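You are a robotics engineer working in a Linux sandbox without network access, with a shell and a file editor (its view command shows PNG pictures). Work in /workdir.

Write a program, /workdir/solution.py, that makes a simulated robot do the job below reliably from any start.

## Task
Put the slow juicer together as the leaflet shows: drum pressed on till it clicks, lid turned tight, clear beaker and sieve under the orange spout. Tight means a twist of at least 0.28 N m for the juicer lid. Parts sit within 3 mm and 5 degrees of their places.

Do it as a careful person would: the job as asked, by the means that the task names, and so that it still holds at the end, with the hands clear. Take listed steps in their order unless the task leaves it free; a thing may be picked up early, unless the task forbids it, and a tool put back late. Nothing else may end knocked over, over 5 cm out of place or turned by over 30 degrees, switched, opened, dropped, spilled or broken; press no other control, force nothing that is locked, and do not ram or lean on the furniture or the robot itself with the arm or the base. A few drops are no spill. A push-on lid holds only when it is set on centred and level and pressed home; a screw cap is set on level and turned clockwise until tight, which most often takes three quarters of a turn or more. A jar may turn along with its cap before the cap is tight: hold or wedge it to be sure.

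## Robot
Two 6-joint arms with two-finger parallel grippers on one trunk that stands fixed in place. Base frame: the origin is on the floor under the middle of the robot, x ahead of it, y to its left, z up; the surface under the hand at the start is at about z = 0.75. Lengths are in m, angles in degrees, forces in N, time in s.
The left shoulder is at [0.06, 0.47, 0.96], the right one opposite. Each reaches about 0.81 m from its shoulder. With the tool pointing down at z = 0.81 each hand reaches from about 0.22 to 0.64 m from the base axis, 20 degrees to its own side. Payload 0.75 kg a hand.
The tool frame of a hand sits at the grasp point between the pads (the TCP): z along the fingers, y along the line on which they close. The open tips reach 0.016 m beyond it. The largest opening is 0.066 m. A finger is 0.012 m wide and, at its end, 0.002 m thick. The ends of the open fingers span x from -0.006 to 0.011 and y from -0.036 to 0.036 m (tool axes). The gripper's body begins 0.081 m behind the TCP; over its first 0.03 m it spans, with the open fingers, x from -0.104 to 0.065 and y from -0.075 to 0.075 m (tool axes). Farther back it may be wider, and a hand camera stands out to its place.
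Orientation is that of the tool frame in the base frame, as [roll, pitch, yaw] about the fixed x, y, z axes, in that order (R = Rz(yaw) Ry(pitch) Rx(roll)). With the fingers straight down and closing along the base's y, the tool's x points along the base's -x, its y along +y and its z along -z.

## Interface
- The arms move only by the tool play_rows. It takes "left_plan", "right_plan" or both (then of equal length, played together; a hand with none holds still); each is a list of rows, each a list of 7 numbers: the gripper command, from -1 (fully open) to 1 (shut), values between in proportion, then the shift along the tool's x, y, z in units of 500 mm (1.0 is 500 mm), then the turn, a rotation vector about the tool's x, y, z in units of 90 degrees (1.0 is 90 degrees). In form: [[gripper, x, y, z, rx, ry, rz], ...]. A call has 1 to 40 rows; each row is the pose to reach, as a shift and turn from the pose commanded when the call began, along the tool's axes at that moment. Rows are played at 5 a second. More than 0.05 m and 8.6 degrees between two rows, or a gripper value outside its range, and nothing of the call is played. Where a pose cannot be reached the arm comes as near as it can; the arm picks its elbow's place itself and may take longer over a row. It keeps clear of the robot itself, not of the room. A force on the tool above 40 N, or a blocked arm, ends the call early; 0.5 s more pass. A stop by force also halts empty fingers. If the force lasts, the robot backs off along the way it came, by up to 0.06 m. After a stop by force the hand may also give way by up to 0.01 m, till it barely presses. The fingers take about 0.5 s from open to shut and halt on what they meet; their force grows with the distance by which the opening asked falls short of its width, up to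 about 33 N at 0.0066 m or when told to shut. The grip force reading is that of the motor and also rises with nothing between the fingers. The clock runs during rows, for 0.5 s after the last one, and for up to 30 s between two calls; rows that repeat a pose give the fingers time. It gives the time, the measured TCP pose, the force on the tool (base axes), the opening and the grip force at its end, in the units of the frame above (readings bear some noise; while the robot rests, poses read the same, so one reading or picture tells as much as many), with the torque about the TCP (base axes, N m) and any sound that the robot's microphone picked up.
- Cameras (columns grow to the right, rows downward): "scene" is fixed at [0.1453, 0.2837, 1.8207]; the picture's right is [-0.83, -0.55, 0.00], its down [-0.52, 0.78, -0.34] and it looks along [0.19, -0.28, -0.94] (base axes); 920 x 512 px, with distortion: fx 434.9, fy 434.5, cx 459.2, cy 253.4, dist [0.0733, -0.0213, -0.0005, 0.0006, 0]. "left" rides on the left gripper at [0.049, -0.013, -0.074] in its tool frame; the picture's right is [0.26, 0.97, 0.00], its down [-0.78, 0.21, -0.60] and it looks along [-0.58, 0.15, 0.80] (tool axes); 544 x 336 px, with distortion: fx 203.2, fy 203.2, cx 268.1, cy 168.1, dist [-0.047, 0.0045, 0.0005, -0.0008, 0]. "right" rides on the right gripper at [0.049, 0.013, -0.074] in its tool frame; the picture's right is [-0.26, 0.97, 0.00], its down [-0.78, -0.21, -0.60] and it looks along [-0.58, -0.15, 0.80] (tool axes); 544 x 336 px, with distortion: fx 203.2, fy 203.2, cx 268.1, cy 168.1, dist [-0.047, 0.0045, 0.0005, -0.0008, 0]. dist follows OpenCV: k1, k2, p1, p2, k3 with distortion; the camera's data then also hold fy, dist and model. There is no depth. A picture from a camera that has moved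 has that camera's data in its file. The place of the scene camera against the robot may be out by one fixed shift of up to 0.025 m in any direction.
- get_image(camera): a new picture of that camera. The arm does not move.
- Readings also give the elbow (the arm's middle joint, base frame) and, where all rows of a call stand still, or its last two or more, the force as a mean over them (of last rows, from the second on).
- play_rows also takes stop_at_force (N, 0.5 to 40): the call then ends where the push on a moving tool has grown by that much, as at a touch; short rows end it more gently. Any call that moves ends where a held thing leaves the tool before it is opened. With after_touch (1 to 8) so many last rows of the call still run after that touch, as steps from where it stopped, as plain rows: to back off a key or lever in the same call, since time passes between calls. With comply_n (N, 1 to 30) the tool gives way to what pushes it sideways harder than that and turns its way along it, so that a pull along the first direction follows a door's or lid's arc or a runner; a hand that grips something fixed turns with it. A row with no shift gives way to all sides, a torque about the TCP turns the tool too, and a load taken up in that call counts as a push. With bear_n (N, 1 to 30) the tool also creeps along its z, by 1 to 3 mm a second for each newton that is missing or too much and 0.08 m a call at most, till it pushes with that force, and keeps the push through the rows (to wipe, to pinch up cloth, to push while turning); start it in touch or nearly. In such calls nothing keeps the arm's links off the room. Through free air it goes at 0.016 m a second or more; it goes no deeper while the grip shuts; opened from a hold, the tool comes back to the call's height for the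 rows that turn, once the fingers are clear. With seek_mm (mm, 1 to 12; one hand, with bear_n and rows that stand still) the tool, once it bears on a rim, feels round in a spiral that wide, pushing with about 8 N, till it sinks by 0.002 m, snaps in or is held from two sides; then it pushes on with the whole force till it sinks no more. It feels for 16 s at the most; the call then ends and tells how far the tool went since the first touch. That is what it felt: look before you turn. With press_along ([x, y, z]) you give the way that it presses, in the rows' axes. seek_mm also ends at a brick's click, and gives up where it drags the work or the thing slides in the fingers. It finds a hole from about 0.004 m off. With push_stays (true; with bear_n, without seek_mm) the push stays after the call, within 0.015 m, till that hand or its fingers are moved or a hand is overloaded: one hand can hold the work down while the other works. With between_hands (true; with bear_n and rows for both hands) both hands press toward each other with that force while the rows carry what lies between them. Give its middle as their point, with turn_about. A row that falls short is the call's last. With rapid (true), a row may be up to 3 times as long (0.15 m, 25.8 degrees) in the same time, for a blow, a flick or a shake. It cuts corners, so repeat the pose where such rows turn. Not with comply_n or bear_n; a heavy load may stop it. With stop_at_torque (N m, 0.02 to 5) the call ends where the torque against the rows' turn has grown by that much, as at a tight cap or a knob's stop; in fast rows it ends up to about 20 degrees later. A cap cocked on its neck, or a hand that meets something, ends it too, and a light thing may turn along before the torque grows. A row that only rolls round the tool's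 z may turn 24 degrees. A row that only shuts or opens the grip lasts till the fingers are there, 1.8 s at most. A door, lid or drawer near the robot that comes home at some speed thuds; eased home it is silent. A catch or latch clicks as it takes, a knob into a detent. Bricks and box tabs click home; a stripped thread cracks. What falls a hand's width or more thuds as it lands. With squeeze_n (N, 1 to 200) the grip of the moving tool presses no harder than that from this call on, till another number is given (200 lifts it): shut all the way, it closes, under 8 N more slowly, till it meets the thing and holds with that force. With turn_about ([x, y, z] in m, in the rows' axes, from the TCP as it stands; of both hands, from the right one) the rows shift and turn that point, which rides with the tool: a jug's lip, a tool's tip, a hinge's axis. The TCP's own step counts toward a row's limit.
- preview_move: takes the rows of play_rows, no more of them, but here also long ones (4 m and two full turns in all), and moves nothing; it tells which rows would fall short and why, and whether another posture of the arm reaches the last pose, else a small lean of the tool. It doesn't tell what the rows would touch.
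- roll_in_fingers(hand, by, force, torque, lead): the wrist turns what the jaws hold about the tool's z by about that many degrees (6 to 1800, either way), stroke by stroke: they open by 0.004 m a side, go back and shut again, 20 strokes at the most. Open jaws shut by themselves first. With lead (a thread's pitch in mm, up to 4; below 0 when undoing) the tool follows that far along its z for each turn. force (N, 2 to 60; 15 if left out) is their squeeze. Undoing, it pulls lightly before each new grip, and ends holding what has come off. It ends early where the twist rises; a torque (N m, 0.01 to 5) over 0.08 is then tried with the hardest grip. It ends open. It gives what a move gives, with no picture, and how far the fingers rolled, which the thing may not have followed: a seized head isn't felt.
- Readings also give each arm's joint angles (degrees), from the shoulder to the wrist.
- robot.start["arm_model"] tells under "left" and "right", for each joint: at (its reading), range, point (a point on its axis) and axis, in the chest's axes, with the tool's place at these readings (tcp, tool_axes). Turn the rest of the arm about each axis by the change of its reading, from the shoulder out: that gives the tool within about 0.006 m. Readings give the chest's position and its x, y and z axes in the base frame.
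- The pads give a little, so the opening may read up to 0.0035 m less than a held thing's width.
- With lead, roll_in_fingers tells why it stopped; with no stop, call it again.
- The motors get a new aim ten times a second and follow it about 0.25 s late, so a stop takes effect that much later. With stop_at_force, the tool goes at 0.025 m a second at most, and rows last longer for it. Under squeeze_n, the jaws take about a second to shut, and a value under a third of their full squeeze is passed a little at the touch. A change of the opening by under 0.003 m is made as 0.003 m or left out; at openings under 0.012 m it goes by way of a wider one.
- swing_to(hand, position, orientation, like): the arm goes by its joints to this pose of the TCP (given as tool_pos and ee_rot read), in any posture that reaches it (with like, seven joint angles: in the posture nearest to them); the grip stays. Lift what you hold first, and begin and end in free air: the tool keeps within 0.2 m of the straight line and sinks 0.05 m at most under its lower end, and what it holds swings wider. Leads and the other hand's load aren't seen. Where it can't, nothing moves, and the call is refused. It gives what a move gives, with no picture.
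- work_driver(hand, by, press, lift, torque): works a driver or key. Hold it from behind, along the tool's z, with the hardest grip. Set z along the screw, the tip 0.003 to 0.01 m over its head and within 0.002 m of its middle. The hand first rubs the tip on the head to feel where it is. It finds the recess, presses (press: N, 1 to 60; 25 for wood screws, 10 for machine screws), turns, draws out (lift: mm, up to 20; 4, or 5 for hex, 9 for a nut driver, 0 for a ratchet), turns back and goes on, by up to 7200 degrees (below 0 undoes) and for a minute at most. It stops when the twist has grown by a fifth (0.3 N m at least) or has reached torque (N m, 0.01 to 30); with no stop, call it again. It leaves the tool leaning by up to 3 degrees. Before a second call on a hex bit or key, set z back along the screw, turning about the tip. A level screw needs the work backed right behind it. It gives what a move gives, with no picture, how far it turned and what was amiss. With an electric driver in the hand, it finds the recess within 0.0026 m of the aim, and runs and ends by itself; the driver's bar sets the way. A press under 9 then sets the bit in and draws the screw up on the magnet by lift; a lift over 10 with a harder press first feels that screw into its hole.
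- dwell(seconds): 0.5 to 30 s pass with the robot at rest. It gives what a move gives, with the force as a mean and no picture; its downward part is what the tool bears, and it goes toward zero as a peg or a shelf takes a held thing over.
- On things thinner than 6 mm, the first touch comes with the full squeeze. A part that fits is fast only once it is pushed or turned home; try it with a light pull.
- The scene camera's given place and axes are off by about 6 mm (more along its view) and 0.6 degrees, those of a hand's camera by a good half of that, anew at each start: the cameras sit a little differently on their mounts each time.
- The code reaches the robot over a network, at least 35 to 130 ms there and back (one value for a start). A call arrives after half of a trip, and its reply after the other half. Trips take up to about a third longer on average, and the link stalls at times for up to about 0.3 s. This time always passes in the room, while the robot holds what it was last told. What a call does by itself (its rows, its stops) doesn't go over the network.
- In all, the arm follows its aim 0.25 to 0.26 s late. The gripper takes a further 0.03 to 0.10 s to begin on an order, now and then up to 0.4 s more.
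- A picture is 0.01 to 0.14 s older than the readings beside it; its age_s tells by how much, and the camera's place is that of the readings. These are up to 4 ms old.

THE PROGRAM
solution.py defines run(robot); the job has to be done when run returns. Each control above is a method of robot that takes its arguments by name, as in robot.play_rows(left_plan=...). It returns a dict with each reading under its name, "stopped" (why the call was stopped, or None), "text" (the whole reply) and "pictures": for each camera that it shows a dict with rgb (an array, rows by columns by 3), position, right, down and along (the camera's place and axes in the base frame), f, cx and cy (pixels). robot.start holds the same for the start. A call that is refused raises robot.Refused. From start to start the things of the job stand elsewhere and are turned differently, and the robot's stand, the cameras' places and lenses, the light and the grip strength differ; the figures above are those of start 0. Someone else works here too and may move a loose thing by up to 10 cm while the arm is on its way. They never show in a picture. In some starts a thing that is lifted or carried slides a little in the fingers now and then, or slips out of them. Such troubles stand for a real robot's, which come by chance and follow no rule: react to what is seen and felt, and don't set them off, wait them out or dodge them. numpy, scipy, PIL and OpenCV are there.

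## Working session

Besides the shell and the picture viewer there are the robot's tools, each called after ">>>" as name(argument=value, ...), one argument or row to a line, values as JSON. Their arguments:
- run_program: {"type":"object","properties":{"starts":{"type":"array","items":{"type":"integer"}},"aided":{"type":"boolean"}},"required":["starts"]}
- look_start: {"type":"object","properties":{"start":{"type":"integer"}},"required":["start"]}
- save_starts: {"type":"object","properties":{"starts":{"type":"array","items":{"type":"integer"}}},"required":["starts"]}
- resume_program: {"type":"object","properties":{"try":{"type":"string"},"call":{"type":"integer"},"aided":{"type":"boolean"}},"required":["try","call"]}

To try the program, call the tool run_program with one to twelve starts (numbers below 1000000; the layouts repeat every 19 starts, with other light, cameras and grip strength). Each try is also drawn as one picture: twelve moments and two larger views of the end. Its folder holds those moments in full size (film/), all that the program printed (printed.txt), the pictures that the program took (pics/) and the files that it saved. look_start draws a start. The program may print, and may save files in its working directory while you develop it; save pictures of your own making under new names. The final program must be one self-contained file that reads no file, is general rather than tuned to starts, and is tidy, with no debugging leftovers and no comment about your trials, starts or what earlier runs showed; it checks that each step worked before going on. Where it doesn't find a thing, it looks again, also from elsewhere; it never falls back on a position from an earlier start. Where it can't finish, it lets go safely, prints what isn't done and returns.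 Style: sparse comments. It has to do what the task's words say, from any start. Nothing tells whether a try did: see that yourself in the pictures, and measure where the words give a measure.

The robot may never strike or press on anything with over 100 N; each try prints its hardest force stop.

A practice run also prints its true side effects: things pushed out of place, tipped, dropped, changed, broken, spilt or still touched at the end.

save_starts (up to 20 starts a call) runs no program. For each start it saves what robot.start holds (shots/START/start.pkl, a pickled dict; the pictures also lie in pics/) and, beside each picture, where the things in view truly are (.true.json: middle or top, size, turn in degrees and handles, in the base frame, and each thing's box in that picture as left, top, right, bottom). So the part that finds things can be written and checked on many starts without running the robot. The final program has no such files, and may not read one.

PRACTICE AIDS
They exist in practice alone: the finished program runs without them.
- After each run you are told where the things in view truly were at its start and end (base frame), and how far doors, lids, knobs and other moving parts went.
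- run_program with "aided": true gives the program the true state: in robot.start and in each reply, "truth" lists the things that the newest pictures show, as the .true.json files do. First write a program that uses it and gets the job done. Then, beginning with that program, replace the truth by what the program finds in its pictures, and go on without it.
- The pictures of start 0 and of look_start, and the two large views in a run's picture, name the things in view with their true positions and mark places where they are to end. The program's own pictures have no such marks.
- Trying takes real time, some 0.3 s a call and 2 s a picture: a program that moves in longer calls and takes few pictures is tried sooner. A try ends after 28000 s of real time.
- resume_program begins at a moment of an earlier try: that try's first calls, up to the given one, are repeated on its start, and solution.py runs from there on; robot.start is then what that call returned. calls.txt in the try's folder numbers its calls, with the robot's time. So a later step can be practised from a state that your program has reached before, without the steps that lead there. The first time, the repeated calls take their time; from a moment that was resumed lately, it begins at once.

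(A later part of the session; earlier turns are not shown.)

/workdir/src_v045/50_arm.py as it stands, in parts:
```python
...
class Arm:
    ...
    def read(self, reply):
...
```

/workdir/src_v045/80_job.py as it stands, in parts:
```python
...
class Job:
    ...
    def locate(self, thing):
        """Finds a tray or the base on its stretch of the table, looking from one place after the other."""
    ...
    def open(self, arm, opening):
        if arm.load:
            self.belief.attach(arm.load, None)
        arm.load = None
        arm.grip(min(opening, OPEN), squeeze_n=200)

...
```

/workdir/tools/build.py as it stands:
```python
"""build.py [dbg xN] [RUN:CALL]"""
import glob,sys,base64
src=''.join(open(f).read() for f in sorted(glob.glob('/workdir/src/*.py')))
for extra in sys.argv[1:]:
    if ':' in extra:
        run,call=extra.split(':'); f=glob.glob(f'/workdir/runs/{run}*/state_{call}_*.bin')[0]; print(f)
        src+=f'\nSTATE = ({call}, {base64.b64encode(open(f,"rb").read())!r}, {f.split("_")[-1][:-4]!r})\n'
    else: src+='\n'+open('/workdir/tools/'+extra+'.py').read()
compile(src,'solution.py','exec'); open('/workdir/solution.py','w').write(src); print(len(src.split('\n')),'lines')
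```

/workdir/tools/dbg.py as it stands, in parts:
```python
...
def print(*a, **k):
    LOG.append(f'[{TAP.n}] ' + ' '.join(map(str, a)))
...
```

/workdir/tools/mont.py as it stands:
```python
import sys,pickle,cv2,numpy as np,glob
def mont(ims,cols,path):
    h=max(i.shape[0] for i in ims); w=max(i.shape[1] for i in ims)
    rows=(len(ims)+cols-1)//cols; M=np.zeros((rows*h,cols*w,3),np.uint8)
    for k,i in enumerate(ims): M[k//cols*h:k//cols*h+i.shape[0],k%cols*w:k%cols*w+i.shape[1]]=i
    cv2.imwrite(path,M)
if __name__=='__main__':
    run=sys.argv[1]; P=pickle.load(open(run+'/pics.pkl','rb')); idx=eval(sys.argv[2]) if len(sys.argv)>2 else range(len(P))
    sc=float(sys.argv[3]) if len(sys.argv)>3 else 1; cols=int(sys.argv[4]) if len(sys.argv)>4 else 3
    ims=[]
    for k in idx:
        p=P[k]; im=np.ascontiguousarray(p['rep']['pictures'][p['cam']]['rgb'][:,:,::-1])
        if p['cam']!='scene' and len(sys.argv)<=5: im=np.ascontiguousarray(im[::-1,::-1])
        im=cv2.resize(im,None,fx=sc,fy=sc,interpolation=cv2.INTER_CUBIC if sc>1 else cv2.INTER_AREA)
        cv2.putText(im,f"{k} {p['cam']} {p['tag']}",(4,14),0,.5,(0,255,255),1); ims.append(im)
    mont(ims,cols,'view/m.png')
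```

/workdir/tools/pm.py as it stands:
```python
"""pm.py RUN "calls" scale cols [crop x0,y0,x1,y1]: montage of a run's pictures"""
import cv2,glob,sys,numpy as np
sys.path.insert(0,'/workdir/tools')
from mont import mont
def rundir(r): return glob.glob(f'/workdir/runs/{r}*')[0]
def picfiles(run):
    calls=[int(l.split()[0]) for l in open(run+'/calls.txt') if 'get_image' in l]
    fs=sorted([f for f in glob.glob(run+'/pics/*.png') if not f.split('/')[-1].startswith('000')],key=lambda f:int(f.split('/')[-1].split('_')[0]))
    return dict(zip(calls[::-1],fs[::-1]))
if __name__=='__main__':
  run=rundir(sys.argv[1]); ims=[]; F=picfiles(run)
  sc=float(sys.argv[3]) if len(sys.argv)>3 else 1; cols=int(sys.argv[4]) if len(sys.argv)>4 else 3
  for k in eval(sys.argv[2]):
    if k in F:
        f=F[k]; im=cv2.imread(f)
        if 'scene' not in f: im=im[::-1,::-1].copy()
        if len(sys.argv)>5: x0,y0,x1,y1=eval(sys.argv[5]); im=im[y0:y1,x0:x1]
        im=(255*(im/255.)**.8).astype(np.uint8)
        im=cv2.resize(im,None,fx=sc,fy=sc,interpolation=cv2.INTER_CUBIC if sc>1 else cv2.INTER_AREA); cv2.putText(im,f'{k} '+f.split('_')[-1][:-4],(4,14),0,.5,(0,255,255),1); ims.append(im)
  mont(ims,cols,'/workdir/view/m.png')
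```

View /workdir/view/m.png

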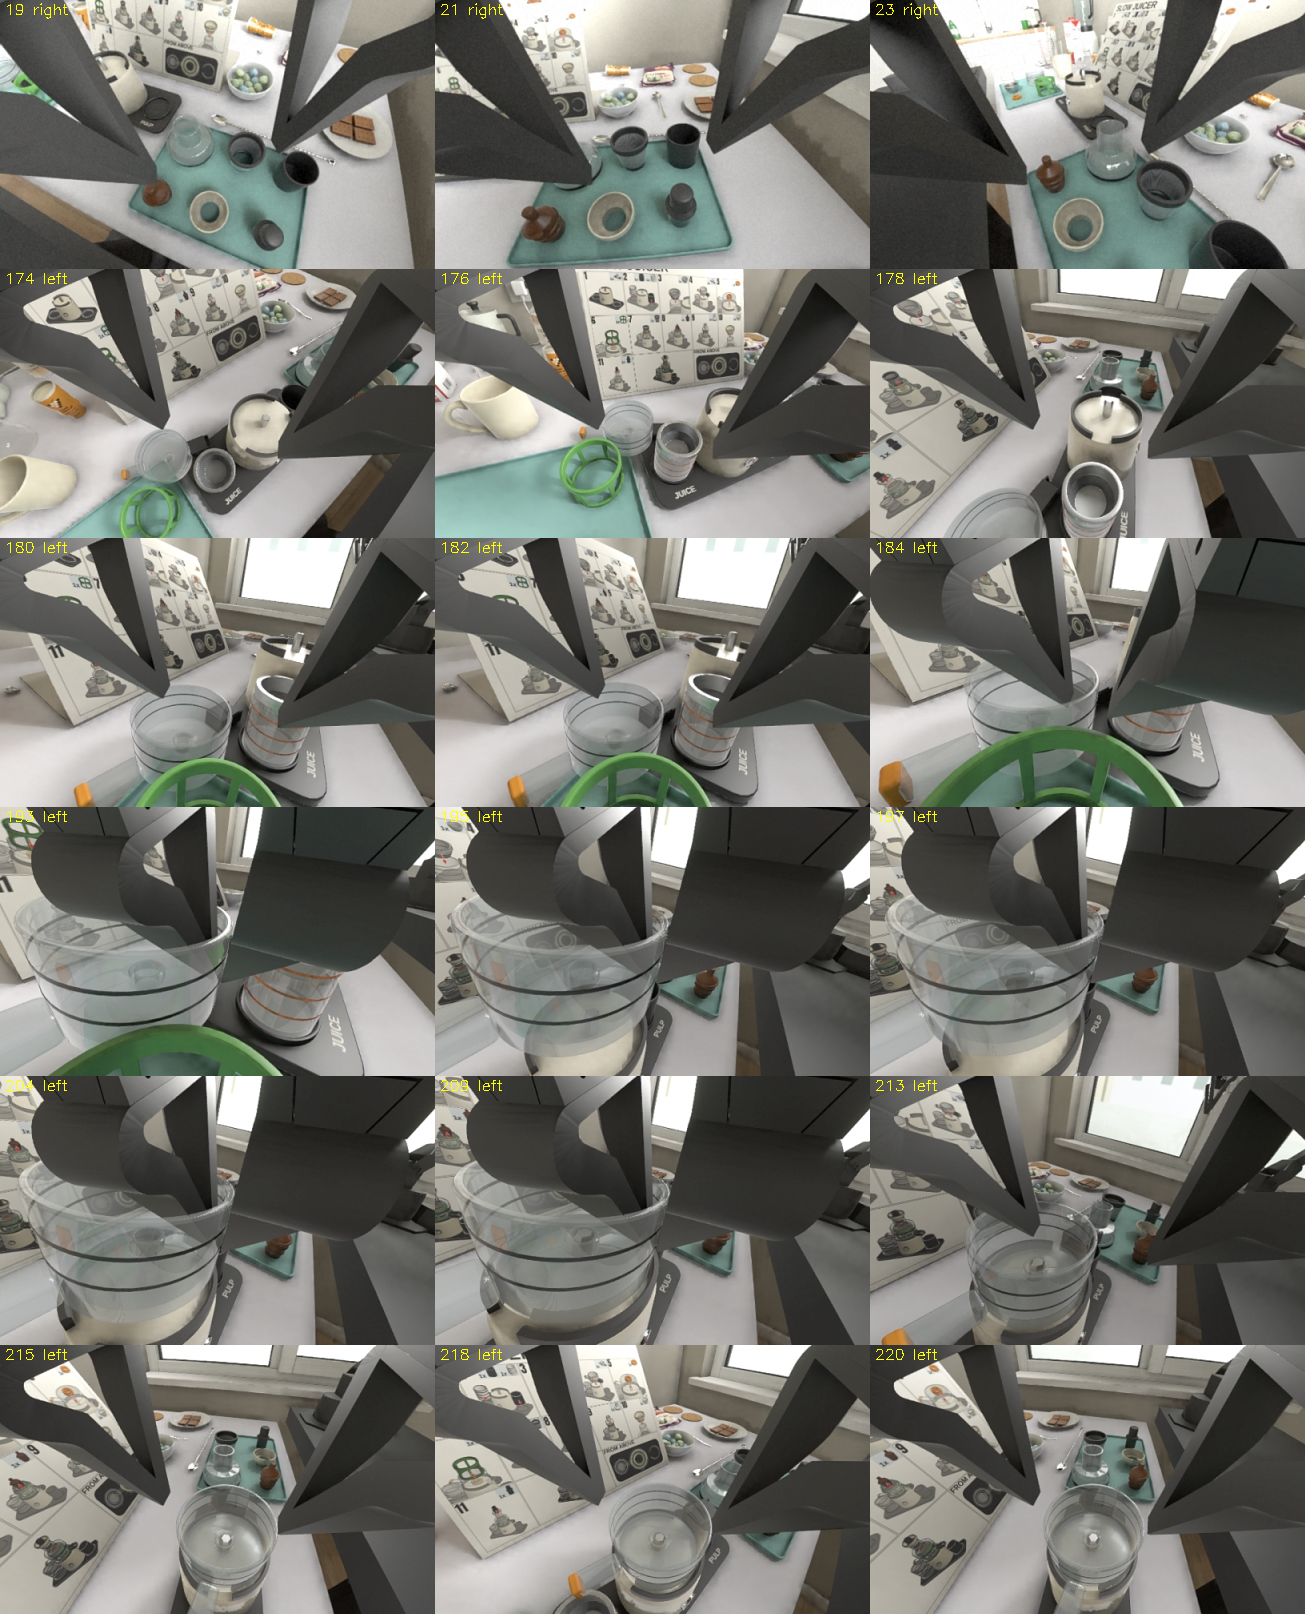

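```bash
cd /workdir; python3 tools/pm.py 045_start84 "[157,159,168,223,225,233,235,237,243,249,251,260,262,267,269,275,277,283,285,287,290]" 0.8 3
```

```text
(no output)
```

View /workdir/view/m.png

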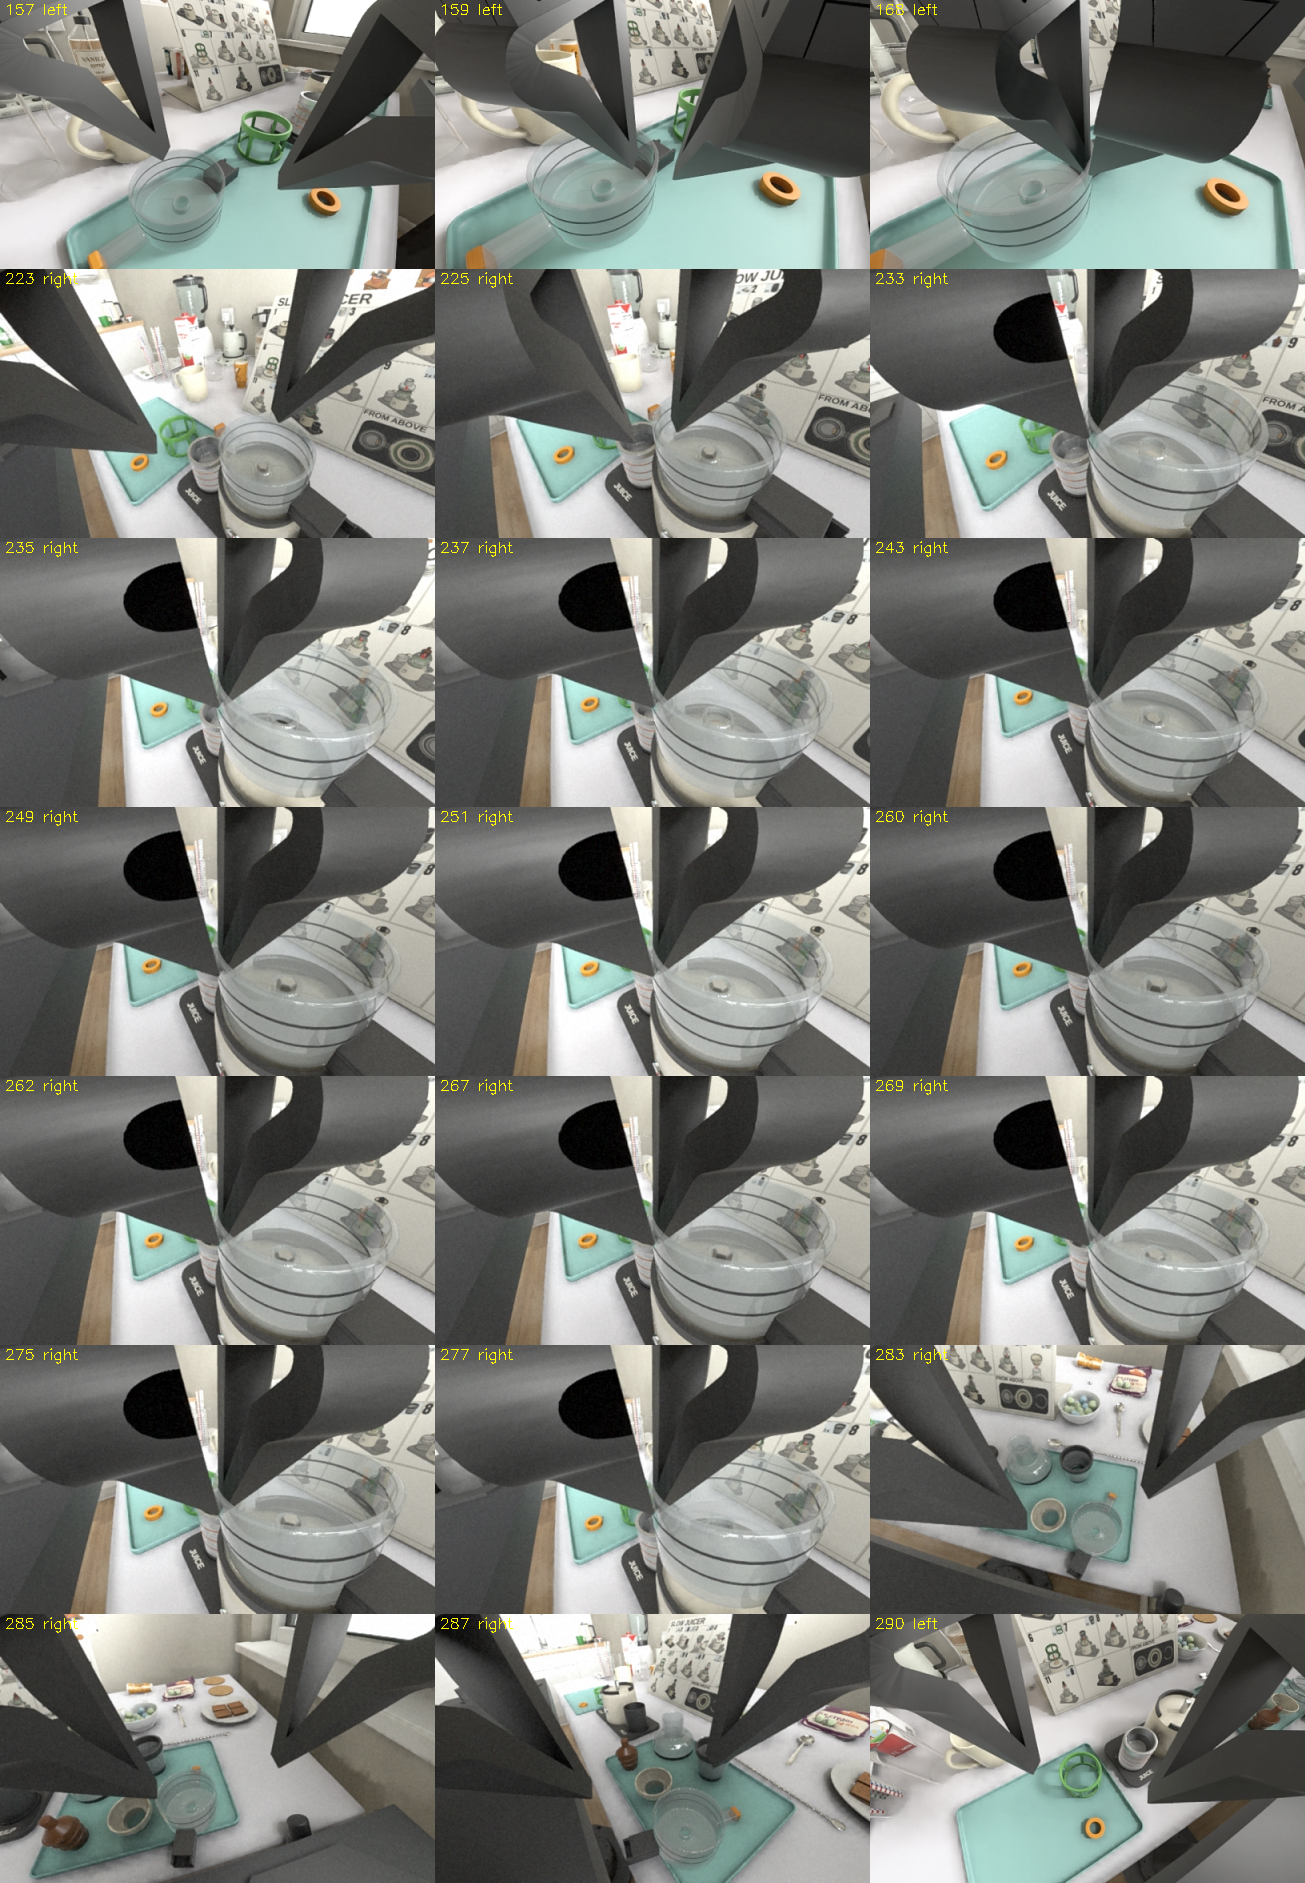

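```bash
cd /workdir; cat tools/dbg.py; python3 tools/pm.py 045_start82 "range(130,215)" 0.5 5
```

```text
# ================================================================ development hooks
import pickle, time, traceback, base64, zlib
np.set_printoptions(precision=3, suppress=True, linewidth=200)
NAMES = {'slow juicer base': 'base', 'green wiper cage': 'cage', 'clear juice beaker': 'clear beaker', 'froth sieve': 'sieve', 'orange seal': 'seal', 'cone strainer': 'strainer', 'black pulp beaker': 'black beaker', 'brown auger': 'auger', 'cream feed cone': 'feed cone', 'black pusher': 'pusher', 'juicing drum': 'drum', 'juicer lid': 'lid', 'left juicer tray': 'left tray', 'right juicer tray': 'right tray'}
KEYS = ('time_s', 'left_', 'right_', 'left j', 'right j', 'chest')
TAP = None
class Tap:
    """records every call"""
    def __init__(s, robot):
        global TAP; TAP = s
        s.robot, s.start, s.Refused, s.calls, s.truth, s.first, s.log, s.fresh = robot, robot.start, robot.Refused, [], {}, 0, [], set()
        s.note(robot.start)
    @property
    def n(s): return s.first + len(s.calls)
    def note(s, r):
        if r.get('truth'): s.fresh = set()
        for t in r.get('truth') or []:
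            if t['name'] in NAMES: s.truth[NAMES[t['name']]] = t; s.fresh.add(NAMES[t['name']])
    def __getattr__(s, name):
        def call(**kw):
            r = getattr(s.robot, name)(**kw); s.note(r)
            s.calls.append((name, kw, {k: v for k, v in r.items() if k != 'pictures' and k != 'text'}, {c: {k: v for k, v in p.items() if k != 'rgb'} for c, p in (r.get('pictures') or {}).items()}))
            if name != 'get_image':
                odd = [l for l in r['text'].split('\n') if l and not l.startswith(KEYS) and not l.startswith(('truth', 'stops so far'))]
                if odd or r['stopped']: print('   call', s.n, 'says', r['stopped'], '|', ' '.join(odd)[:400])
            return r
        return call
    def tp(s, name):
        t = s.truth[name]
        return pose([*t['centre'][:2], t['foot_top_z'][0]], turn('z', t['yaw'] + 90))
    def tell(s, name):
        t = s.truth.get(name)
        return t and (t['centre'], t['foot_top_z'], t['yaw'], t['tilt'])
    def dump(s):
        start = {k: v for k, v in s.start.items() if k != 'pictures'}
        pickle.dump((start, s.first, s.calls, s.log), open('tape.pkl', 'wb'))
def mm(v): return (np.asarray(v) * 1000).round(1).tolist()
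def frozen(job):
    keep = job.robot
    job.robot = None
    for a in job.arms: a.robot = None
    class P(pickle.Pickler):
        def persistent_id(s, o):
            if isinstance(o, Shape) and (o in FINGERS.values() or any(v is o for v in globals().values())): return next((k for k, v in globals().items() if v is o), None) or ('F1' if o is FINGERS[1] else 'F-1')
            if isinstance(o, type) and globals().get(o.__name__) is o and o.__module__ == Job.__module__: return 'class ' + o.__name__
    import io
    f = io.BytesIO(); P(f).dump(job)
    job.robot = keep
    for a in job.arms: a.robot = keep
    return zlib.compress(f.getvalue())
def thawed(data, robot):
    import io
    class U(pickle.Unpickler):
        def persistent_load(s, k): return FINGERS[int(k[1:])] if k in ('F1', 'F-1') else globals()[k.replace('class ', '')]
    job = U(io.BytesIO(zlib.decompress(data))).load(); job.robot = robot
    for a in job.arms: a.robot = robot
    t, b, p = juicer(Belief())
    for old, new in zip(job.things, [*t, b, *p]):
        for k, v in vars(new).items():
            if not hasattr(old, k) or k not in ('T', 'parent', 'columns', 'fitted', 'last', 'heading', 'host', 'shape', 'bearer'): setattr(old, k, v)
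    return job
def checkpoint(job, tag):
    open(f'state_{TAP.n}_{tag.replace(" ", "_")}.bin', 'wb').write(frozen(job)); print(f'== [{TAP.n}] {tag}  cpu {time.process_time():.0f}')
import builtins
LOG = []
def print(*a, **k):
    LOG.append(f'[{TAP.n}] ' + ' '.join(map(str, a)))
_fit = Belief.fit
def fit(self, view, camera, things, least=0.0):
    before = [inv(camera.world()) @ t.world() for t in things]
    out = _fit(self, view, camera, things, least)
    names = [getattr(t, 'name', 'finger') for t in things]
    TAP.log.append(('fit', getattr(view, 'n', None), names, out, camera.world(), [(getattr(f, 'name', None) or ('F1' if f.shape is FINGERS[1] else 'F-1'), f.world()) for f in self.frames if f.shape and f.T is not None]))
    if names[0] != 'finger': print('   fit', '; '.join(f'{n[:6]} {s:.2f} d{norm((inv(camera.world()) @ t.world())[:3, 3] - B[:3, 3]) * 1000:.1f}' for n, s, t, B in zip(names, out, things, before) if s > 0 or n == names[0]))
    return out
Belief.fit = fit
_look = Arm.look
def look(self):
    v = _look(self); v.n = TAP.n; TAP.log.append(('look', v.n, self.name, self.joints.q, self.width, {k: TAP.truth[k] for k in TAP.fresh})); return v
Arm.look = look
_follow = Arm.follow
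def follow(self, path, free=True, **o):
    q0 = self.joints.q; x = self.lag.x.copy(); r = _follow(self, path, free, **o)
    miss = chain(self.joints.q)[0][:3, 3] - chain(path[-1])[0][:3, 3]
    TAP.log.append(('move', TAP.n, self.name, q0, np.array(path), self.joints.q, x, free, self.force, self.load and self.load.name))
    p = self.load; off = ' off ' + str(mm(gap(p.goal(), p.world())[:3])) if p and p.offset()[0] < .01 else ''
    print('     move', self.name[0], len(path), 'by', mm(chain(path[-1])[0][:3, 3] - chain(q0)[0][:3, 3]), 'miss', mm(miss), 'F', self.force.tolist(), 'w', mm(self.width), off)
    return r
Arm.follow = follow
_play = Arm.play
def play(self, commands, **o):
    r = _play(self, commands, **o)
    if sys._getframe(1).f_code.co_name in ('push', 'stroke', 'pull'): print('     play', self.name[0], sys._getframe(1).f_code.co_name, mm(self.pose[:3, 3]), 'F', self.force.tolist(), 'T', self.torque.tolist(), 'w', mm(self.width))
    return r
Arm.play = play
def rel(job, part):
    t = TAP
    if part.T is None: return part.name + ' unknown'
    s = f'{part.name} belief {mm(gap(part.goal(), part.world())[:3])} {part.offset()[2]:.1f}'
    if part.name in t.fresh and 'base' in t.truth:
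        seat = sum(p.seat for p in [part] + [h for h in (part.host, getattr(part.host, 'host', 0), getattr(getattr(part.host, 'host', 0), 'host', 0)) if isinstance(h, Part)])
        s += f" true {mm(apply(inv(t.tp('base')), t.tp(part.name)[:3, 3]) - seat)} {t.truth[part.name]['tilt']} yaw {t.truth[part.name]['yaw'] - t.truth['base']['yaw']}"
    return s
def wrap(name, after=None, before=None):
    f = getattr(Job, name)
    def g(job, *a, **k):
        if before: before(job, *a)
        r = f(job, *a, **k)
        if after: after(job, r, *a)
        return r
    setattr(Job, name, g)
wrap('choose', lambda job, r, arm, part: print('  choose', part.name, arm.name, np.round(r, 1).tolist()))
wrap('seated', lambda job, r, arm, part, *a: print('  SEATED' if r else '  NOT SEATED', rel(job, part)))
wrap('lower', lambda job, r, arm, part: print('  lowered', rel(job, part)))
wrap('watch', lambda job, r, arm, *o: print('    watch', rel(job, arm.load)))
wrap('close', lambda job, r, arm, part: print('  held', mm(arm.width)))
wrap('adopt', lambda job, r, found: print('  survey: missing', [p.name for p in job.missing()], '; '.join(p.name[:5] + ' ' + ' '.join('%.2f' % f[0] for f in sorted(found, key=first, reverse=True) if f[1] is p)[:14] for p in job.parts if any(f[1] is p for f in found))))
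wrap('view_base', lambda job, r, *a: print('  base at', job.base.place, round(bearing(job.base.world()[:3, 0]), 1), TAP.tell('base')))
wrap('seek', lambda job, r, part: print('  SOUGHT', part.name, mm(part.place), round(lean(part.world())), 'true', TAP.tell(part.name)))
wrap('locate', lambda job, r, t: print('  LOCATED', t.name, mm(t.place), round(bearing(t.world()[:3, 0]), 1), TAP.tell(t.name)))
wrap('recover', lambda job, r, t: print('  recovered'))
CASES = []
_see = Job.see
def see(job, arm, thing, *a, **k):
    amid = k.get('amid') or (len(a) > 2 and a[2])
    CASES.append(dict(n=TAP.n + 1, who=sys._getframe(1).f_code.co_name, arm=arm.name, things=[t.name for t in [thing] + [t for t in job.assembly() if amid and t is not thing]], args=a, kw=k, job=frozen(job)))
    r = _see(job, arm, thing, *a, **k); CASES[-1]['truth'] = {k: TAP.truth[k] for k in TAP.fresh}
    return r
Job.see = see
wrap('mount', None, lambda job, part: checkpoint(job, 'before ' + part.name))
wrap('bring_base', None, lambda job: checkpoint(job, 'found'))
import sys
STATE = None
_run = run
def resume(job, tag):
    if tag == 'found': job.bring_base()
    for part in job.parts:
        if not part.fitted: job.mount(part)
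    job.withdraw()
def run(robot):
    tap = Tap(robot)
    try:
        if STATE: tap.first = STATE[0]; resume(thawed(base64.b64decode(STATE[1]), tap), STATE[2])
        else: _run(tap)
    except Exception: print('CRASH', traceback.format_exc())
    tap.dump(); pickle.dump(CASES, open('cases.pkl', 'wb')); open('log.txt', 'w').write('\n'.join(LOG) + '\n')
    builtins.print('\n'.join(l[:200] for l in LOG if not l.split('] ', 1)[1].startswith((' ', '=='))))
```

View /workdir/view/m.png

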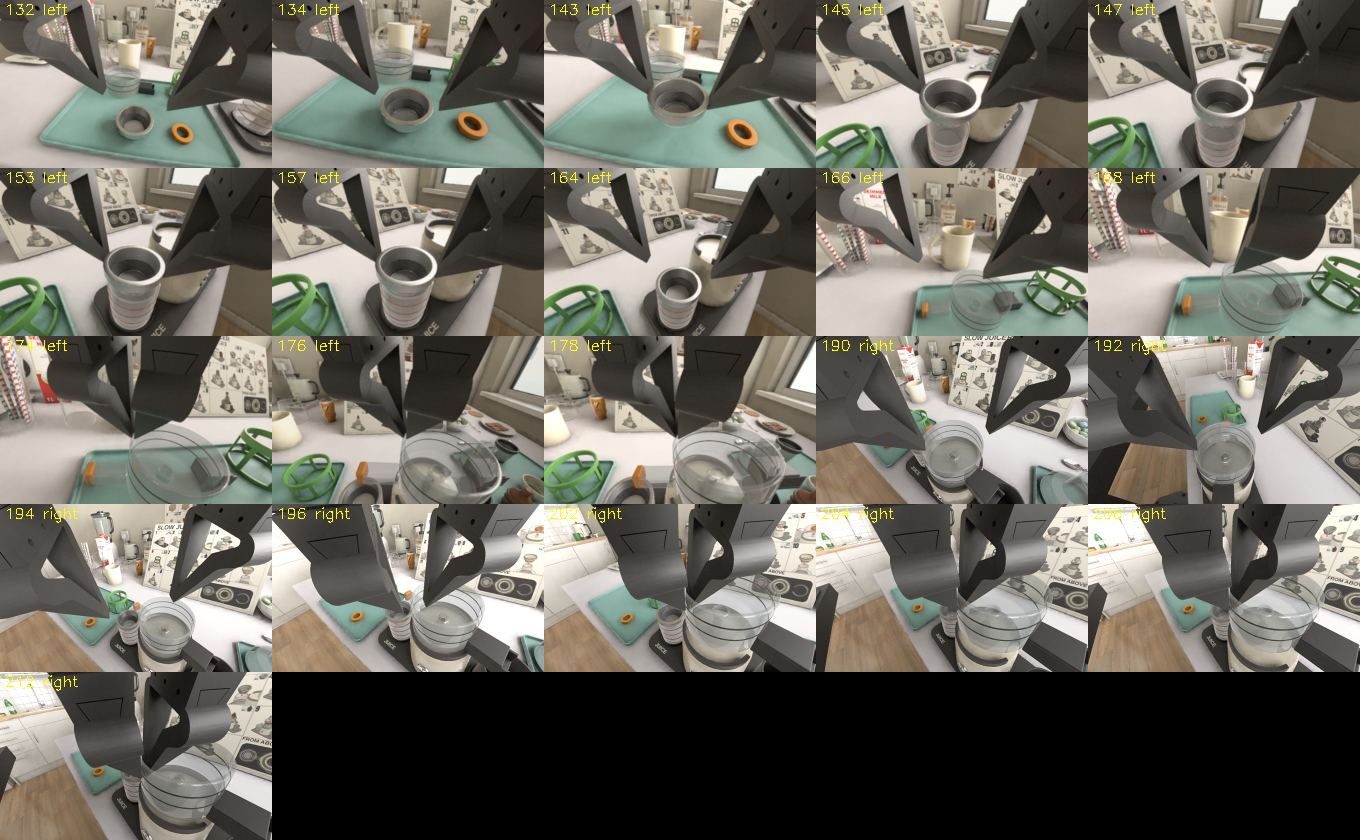

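```bash
cd /workdir; cat tools/firstwatch.py; python3 - <<'E'
import glob,re
for f in sorted(glob.glob('runs/03[2-9]*/log.txt')+glob.glob('runs/04*/log.txt')):
    L=open(f).read().split('\n'); out=[]
    for i,l in enumerate(L):
        if 'watch' in l and ' belief ' in l:
            j=i-1; fits=[]
            while ' fit ' in L[j]: fits.append(L[j]); j-=1
            best=max(((float(m.group(2)),float(m.group(3)),m.group(1)) for m in (re.search(r'fit (.{3,6}) ([\d.]+) d([\d.]+)',x) for x in fits) if m),default=None)
            if best and best[1]>5: out.append((l.split()[0],best[2],best[0],best[1]))
        if 'slipped' in l: out.append(l[:30])
    if out: print(f[5:16],out)
E
```

```text
import glob,re,collections,sys,pickle,numpy as np
S=collections.defaultdict(list)
for pat in sys.argv[1:]:
  for d in sorted(glob.glob(f'/workdir/runs/{pat}*')):
    try: C=pickle.load(open(d+'/cases.pkl','rb'))
    except Exception: continue
    log=pickle.load(open(d+'/tape.pkl','rb'))[3]
    fits=collections.defaultdict(list)
    for e in log:
        if e[0]=='fit': fits[e[1]].append(e)
    fresh=True
    for c in C:
        if c['who']=='approach': fresh=True
        if 'base' not in c['things'] or c['who'] in('view_base','pull'): continue
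        e=fits[c['n']][0]; sh=[s for n,s in list(zip(e[2],e[3]))[(0 if c['who'] in('press','screw') else 1):]]
        key=c['who']+('1 ' if c['who']=='watch' and fresh else ' ')+c['things'][0]
        if c['who']=='watch': fresh=False
        S[key].append(max(sh))
for k in sorted(S): print(k.ljust(22),len(S[k]),np.percentile(S[k],(0,10,50)).round(2))
032_start45 ['[340] Lid: it slipped out of t']
037_start57 [('[239]', 'seal', 0.76, 9.6), '[241] Seal: it slipped out of ']
037_start60 [('[435]', 'pusher', 0.72, 7.4)]
041_start68 [('[218]', 'seal', 0.69, 7.2), '[245] Seal: it slipped out of ']
041_start70 [('[77]', 'clear ', 0.75, 10.2), ('[103]', 'black ', 0.76, 5.2), '[126] Sieve: it slipped out of', ('[241]', 'seal', 0.65, 9.5), '[242] Seal: it slipped out of ']
041_start73 [('[213]', 'seal', 0.66, 9.8), ('[224]', 'seal', 0.63, 8.6), '[225] Seal: it slipped out of ', '[284] Strainer: it slipped out']
041_start75 [('[199]', 'drum', 0.54, 5.4)]
041_start76 ['[237] Seal: it slipped out of ']
```

```bash
cd /workdir; python3 tools/pm.py 045_start86 "range(265,345)" 0.5 5; cp view/m.png view/a.png;  python3 tools/pm.py 045_start88 "range(315,385)" 0.5 5; cp view/m.png view/b.png; python3 tools/pm.py 045_start90 "range(235,315)" 0.5 5; cp view/m.png view/c.png; python3 -c "
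import cv2,numpy as np
cv2.imwrite('/workdir/view/m.png',np.vstack([cv2.imread(f'/workdir/view/{k}.png') for k in 'abc']))"
```

```text
(no output)
```

View /workdir/view/m.png

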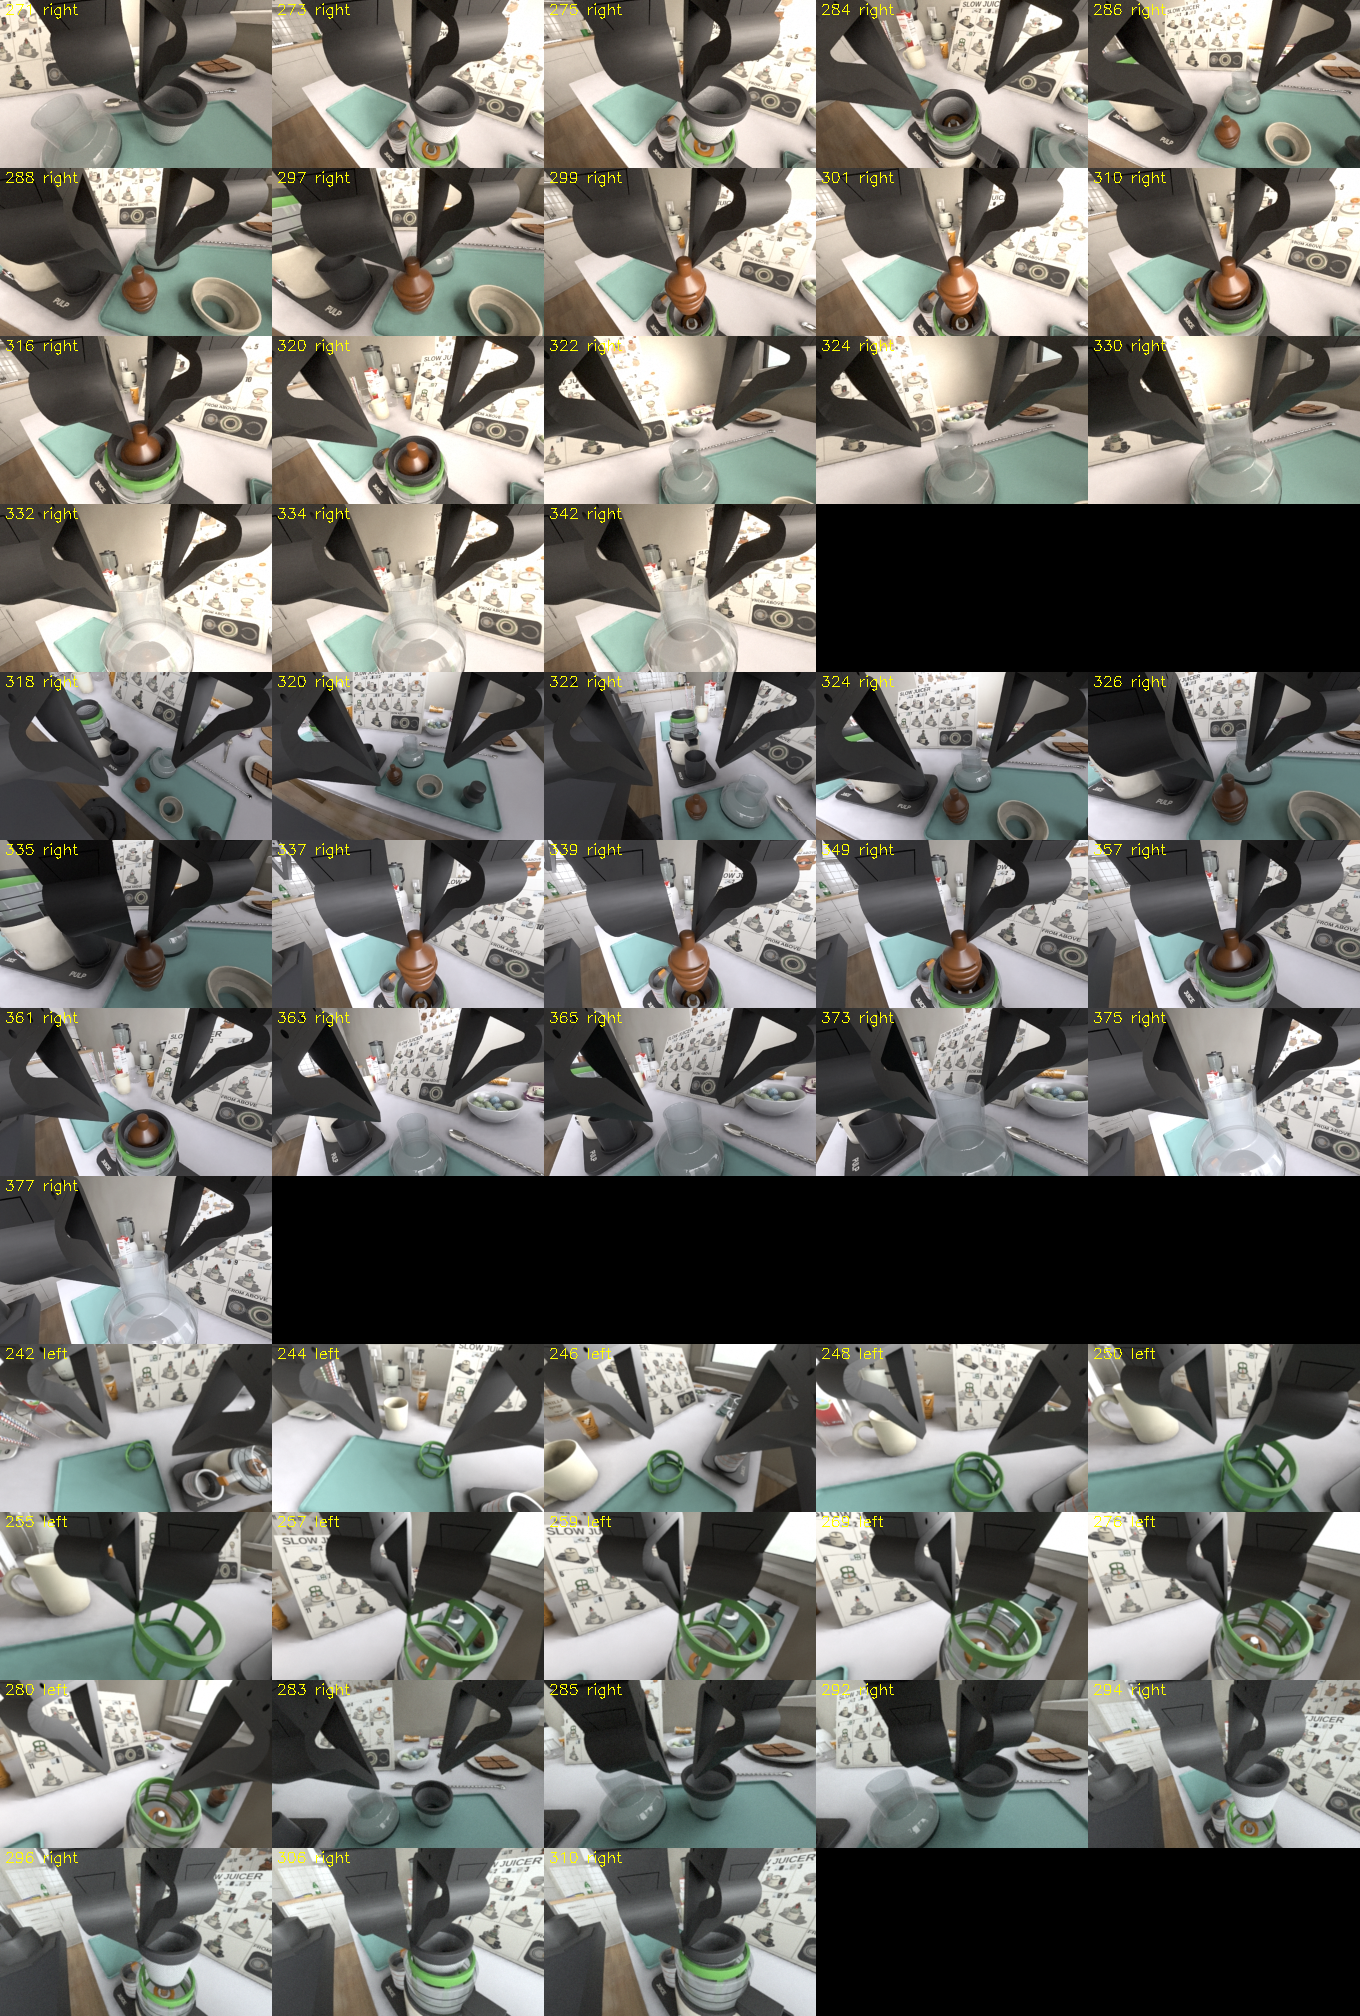

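```bash
cd /workdir
python3 tools/build.py dbg; cat tools/cases.py | head -60
```

```text
1684 lines
"""load see() cases with the current src"""
import glob,pickle,sys,cv2,os
os.environ.setdefault('OMP_NUM_THREADS','1')
sys.path.insert(0,'/workdir/tools')
from pm import picfiles
G={'__name__':'sol'}
exec(''.join(open(f).read() for f in sorted(glob.glob('/workdir/src/*.py'))),G)
_d=open('/workdir/tools/dbg.py').read()
exec('import pickle,zlib\n'+_d[_d.index('def mm('):_d.index('def checkpoint')],G)
globals().update({k:v for k,v in G.items() if not k.startswith('__')})
np.set_printoptions(precision=2,suppress=True,linewidth=200)
class Case:
    def __init__(s,d,c,pics,F): s.__dict__.update(c); s.d=d; s.tag=d.split('start')[-1]; s.pic=pics; s.file=F
    def load(s):
        job=thawed(s.job,None); arm=[a for a in job.arms if a.name==s.arm][0]
        view=View(dict(s.pic[s.arm],rgb=cv2.imread(s.file)[...,::-1].copy())); view.T=arm.camera.world(); arm.look=lambda:view
        by={t.name:t for t in job.things}
        return job,arm,view,[by[n] for n in s.things]
def cases(pat,who=None,first=None):
    for f in sorted(glob.glob(f'/workdir/runs/{pat}*/cases.pkl')):
        d=os.path.dirname(f); _,n0,calls,_=pickle.load(open(d+'/tape.pkl','rb')); F=picfiles(d)
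        for c in pickle.load(open(f,'rb')):
            if (who is None or c['who'] in who) and (first is None or c['things'][0] in first): yield Case(d,c,calls[c['n']-1-n0][3],F[c['n']])
def draw(view,job,things,scale=2.5,crop=None):
    im=cv2.resize((255*(view.rgb[...,::-1]/255.)**.8).astype(np.uint8),None,fx=scale,fy=scale,interpolation=cv2.INTER_CUBIC); B=job.belief.bodies()
    for k,t in enumerate(things):
        for p in view.trace(t.shape,t.world(),B)[2]: cv2.circle(im,tuple(((p+.5)*scale-.5).round().astype(int)),1,[(0,0,255),(0,255,255),(255,0,0),(255,0,255)][min(k,1)],-1)
    if crop:
        c=(view.project(apply(things[0].world(),things[0].shape.middle))*scale).astype(int); h=int(crop*scale)
        im=cv2.copyMakeBorder(im,h,h,h,h,0)[c[1]:c[1]+2*h,c[0]:c[0]+2*h]
    return im[::-1,::-1].copy()
```

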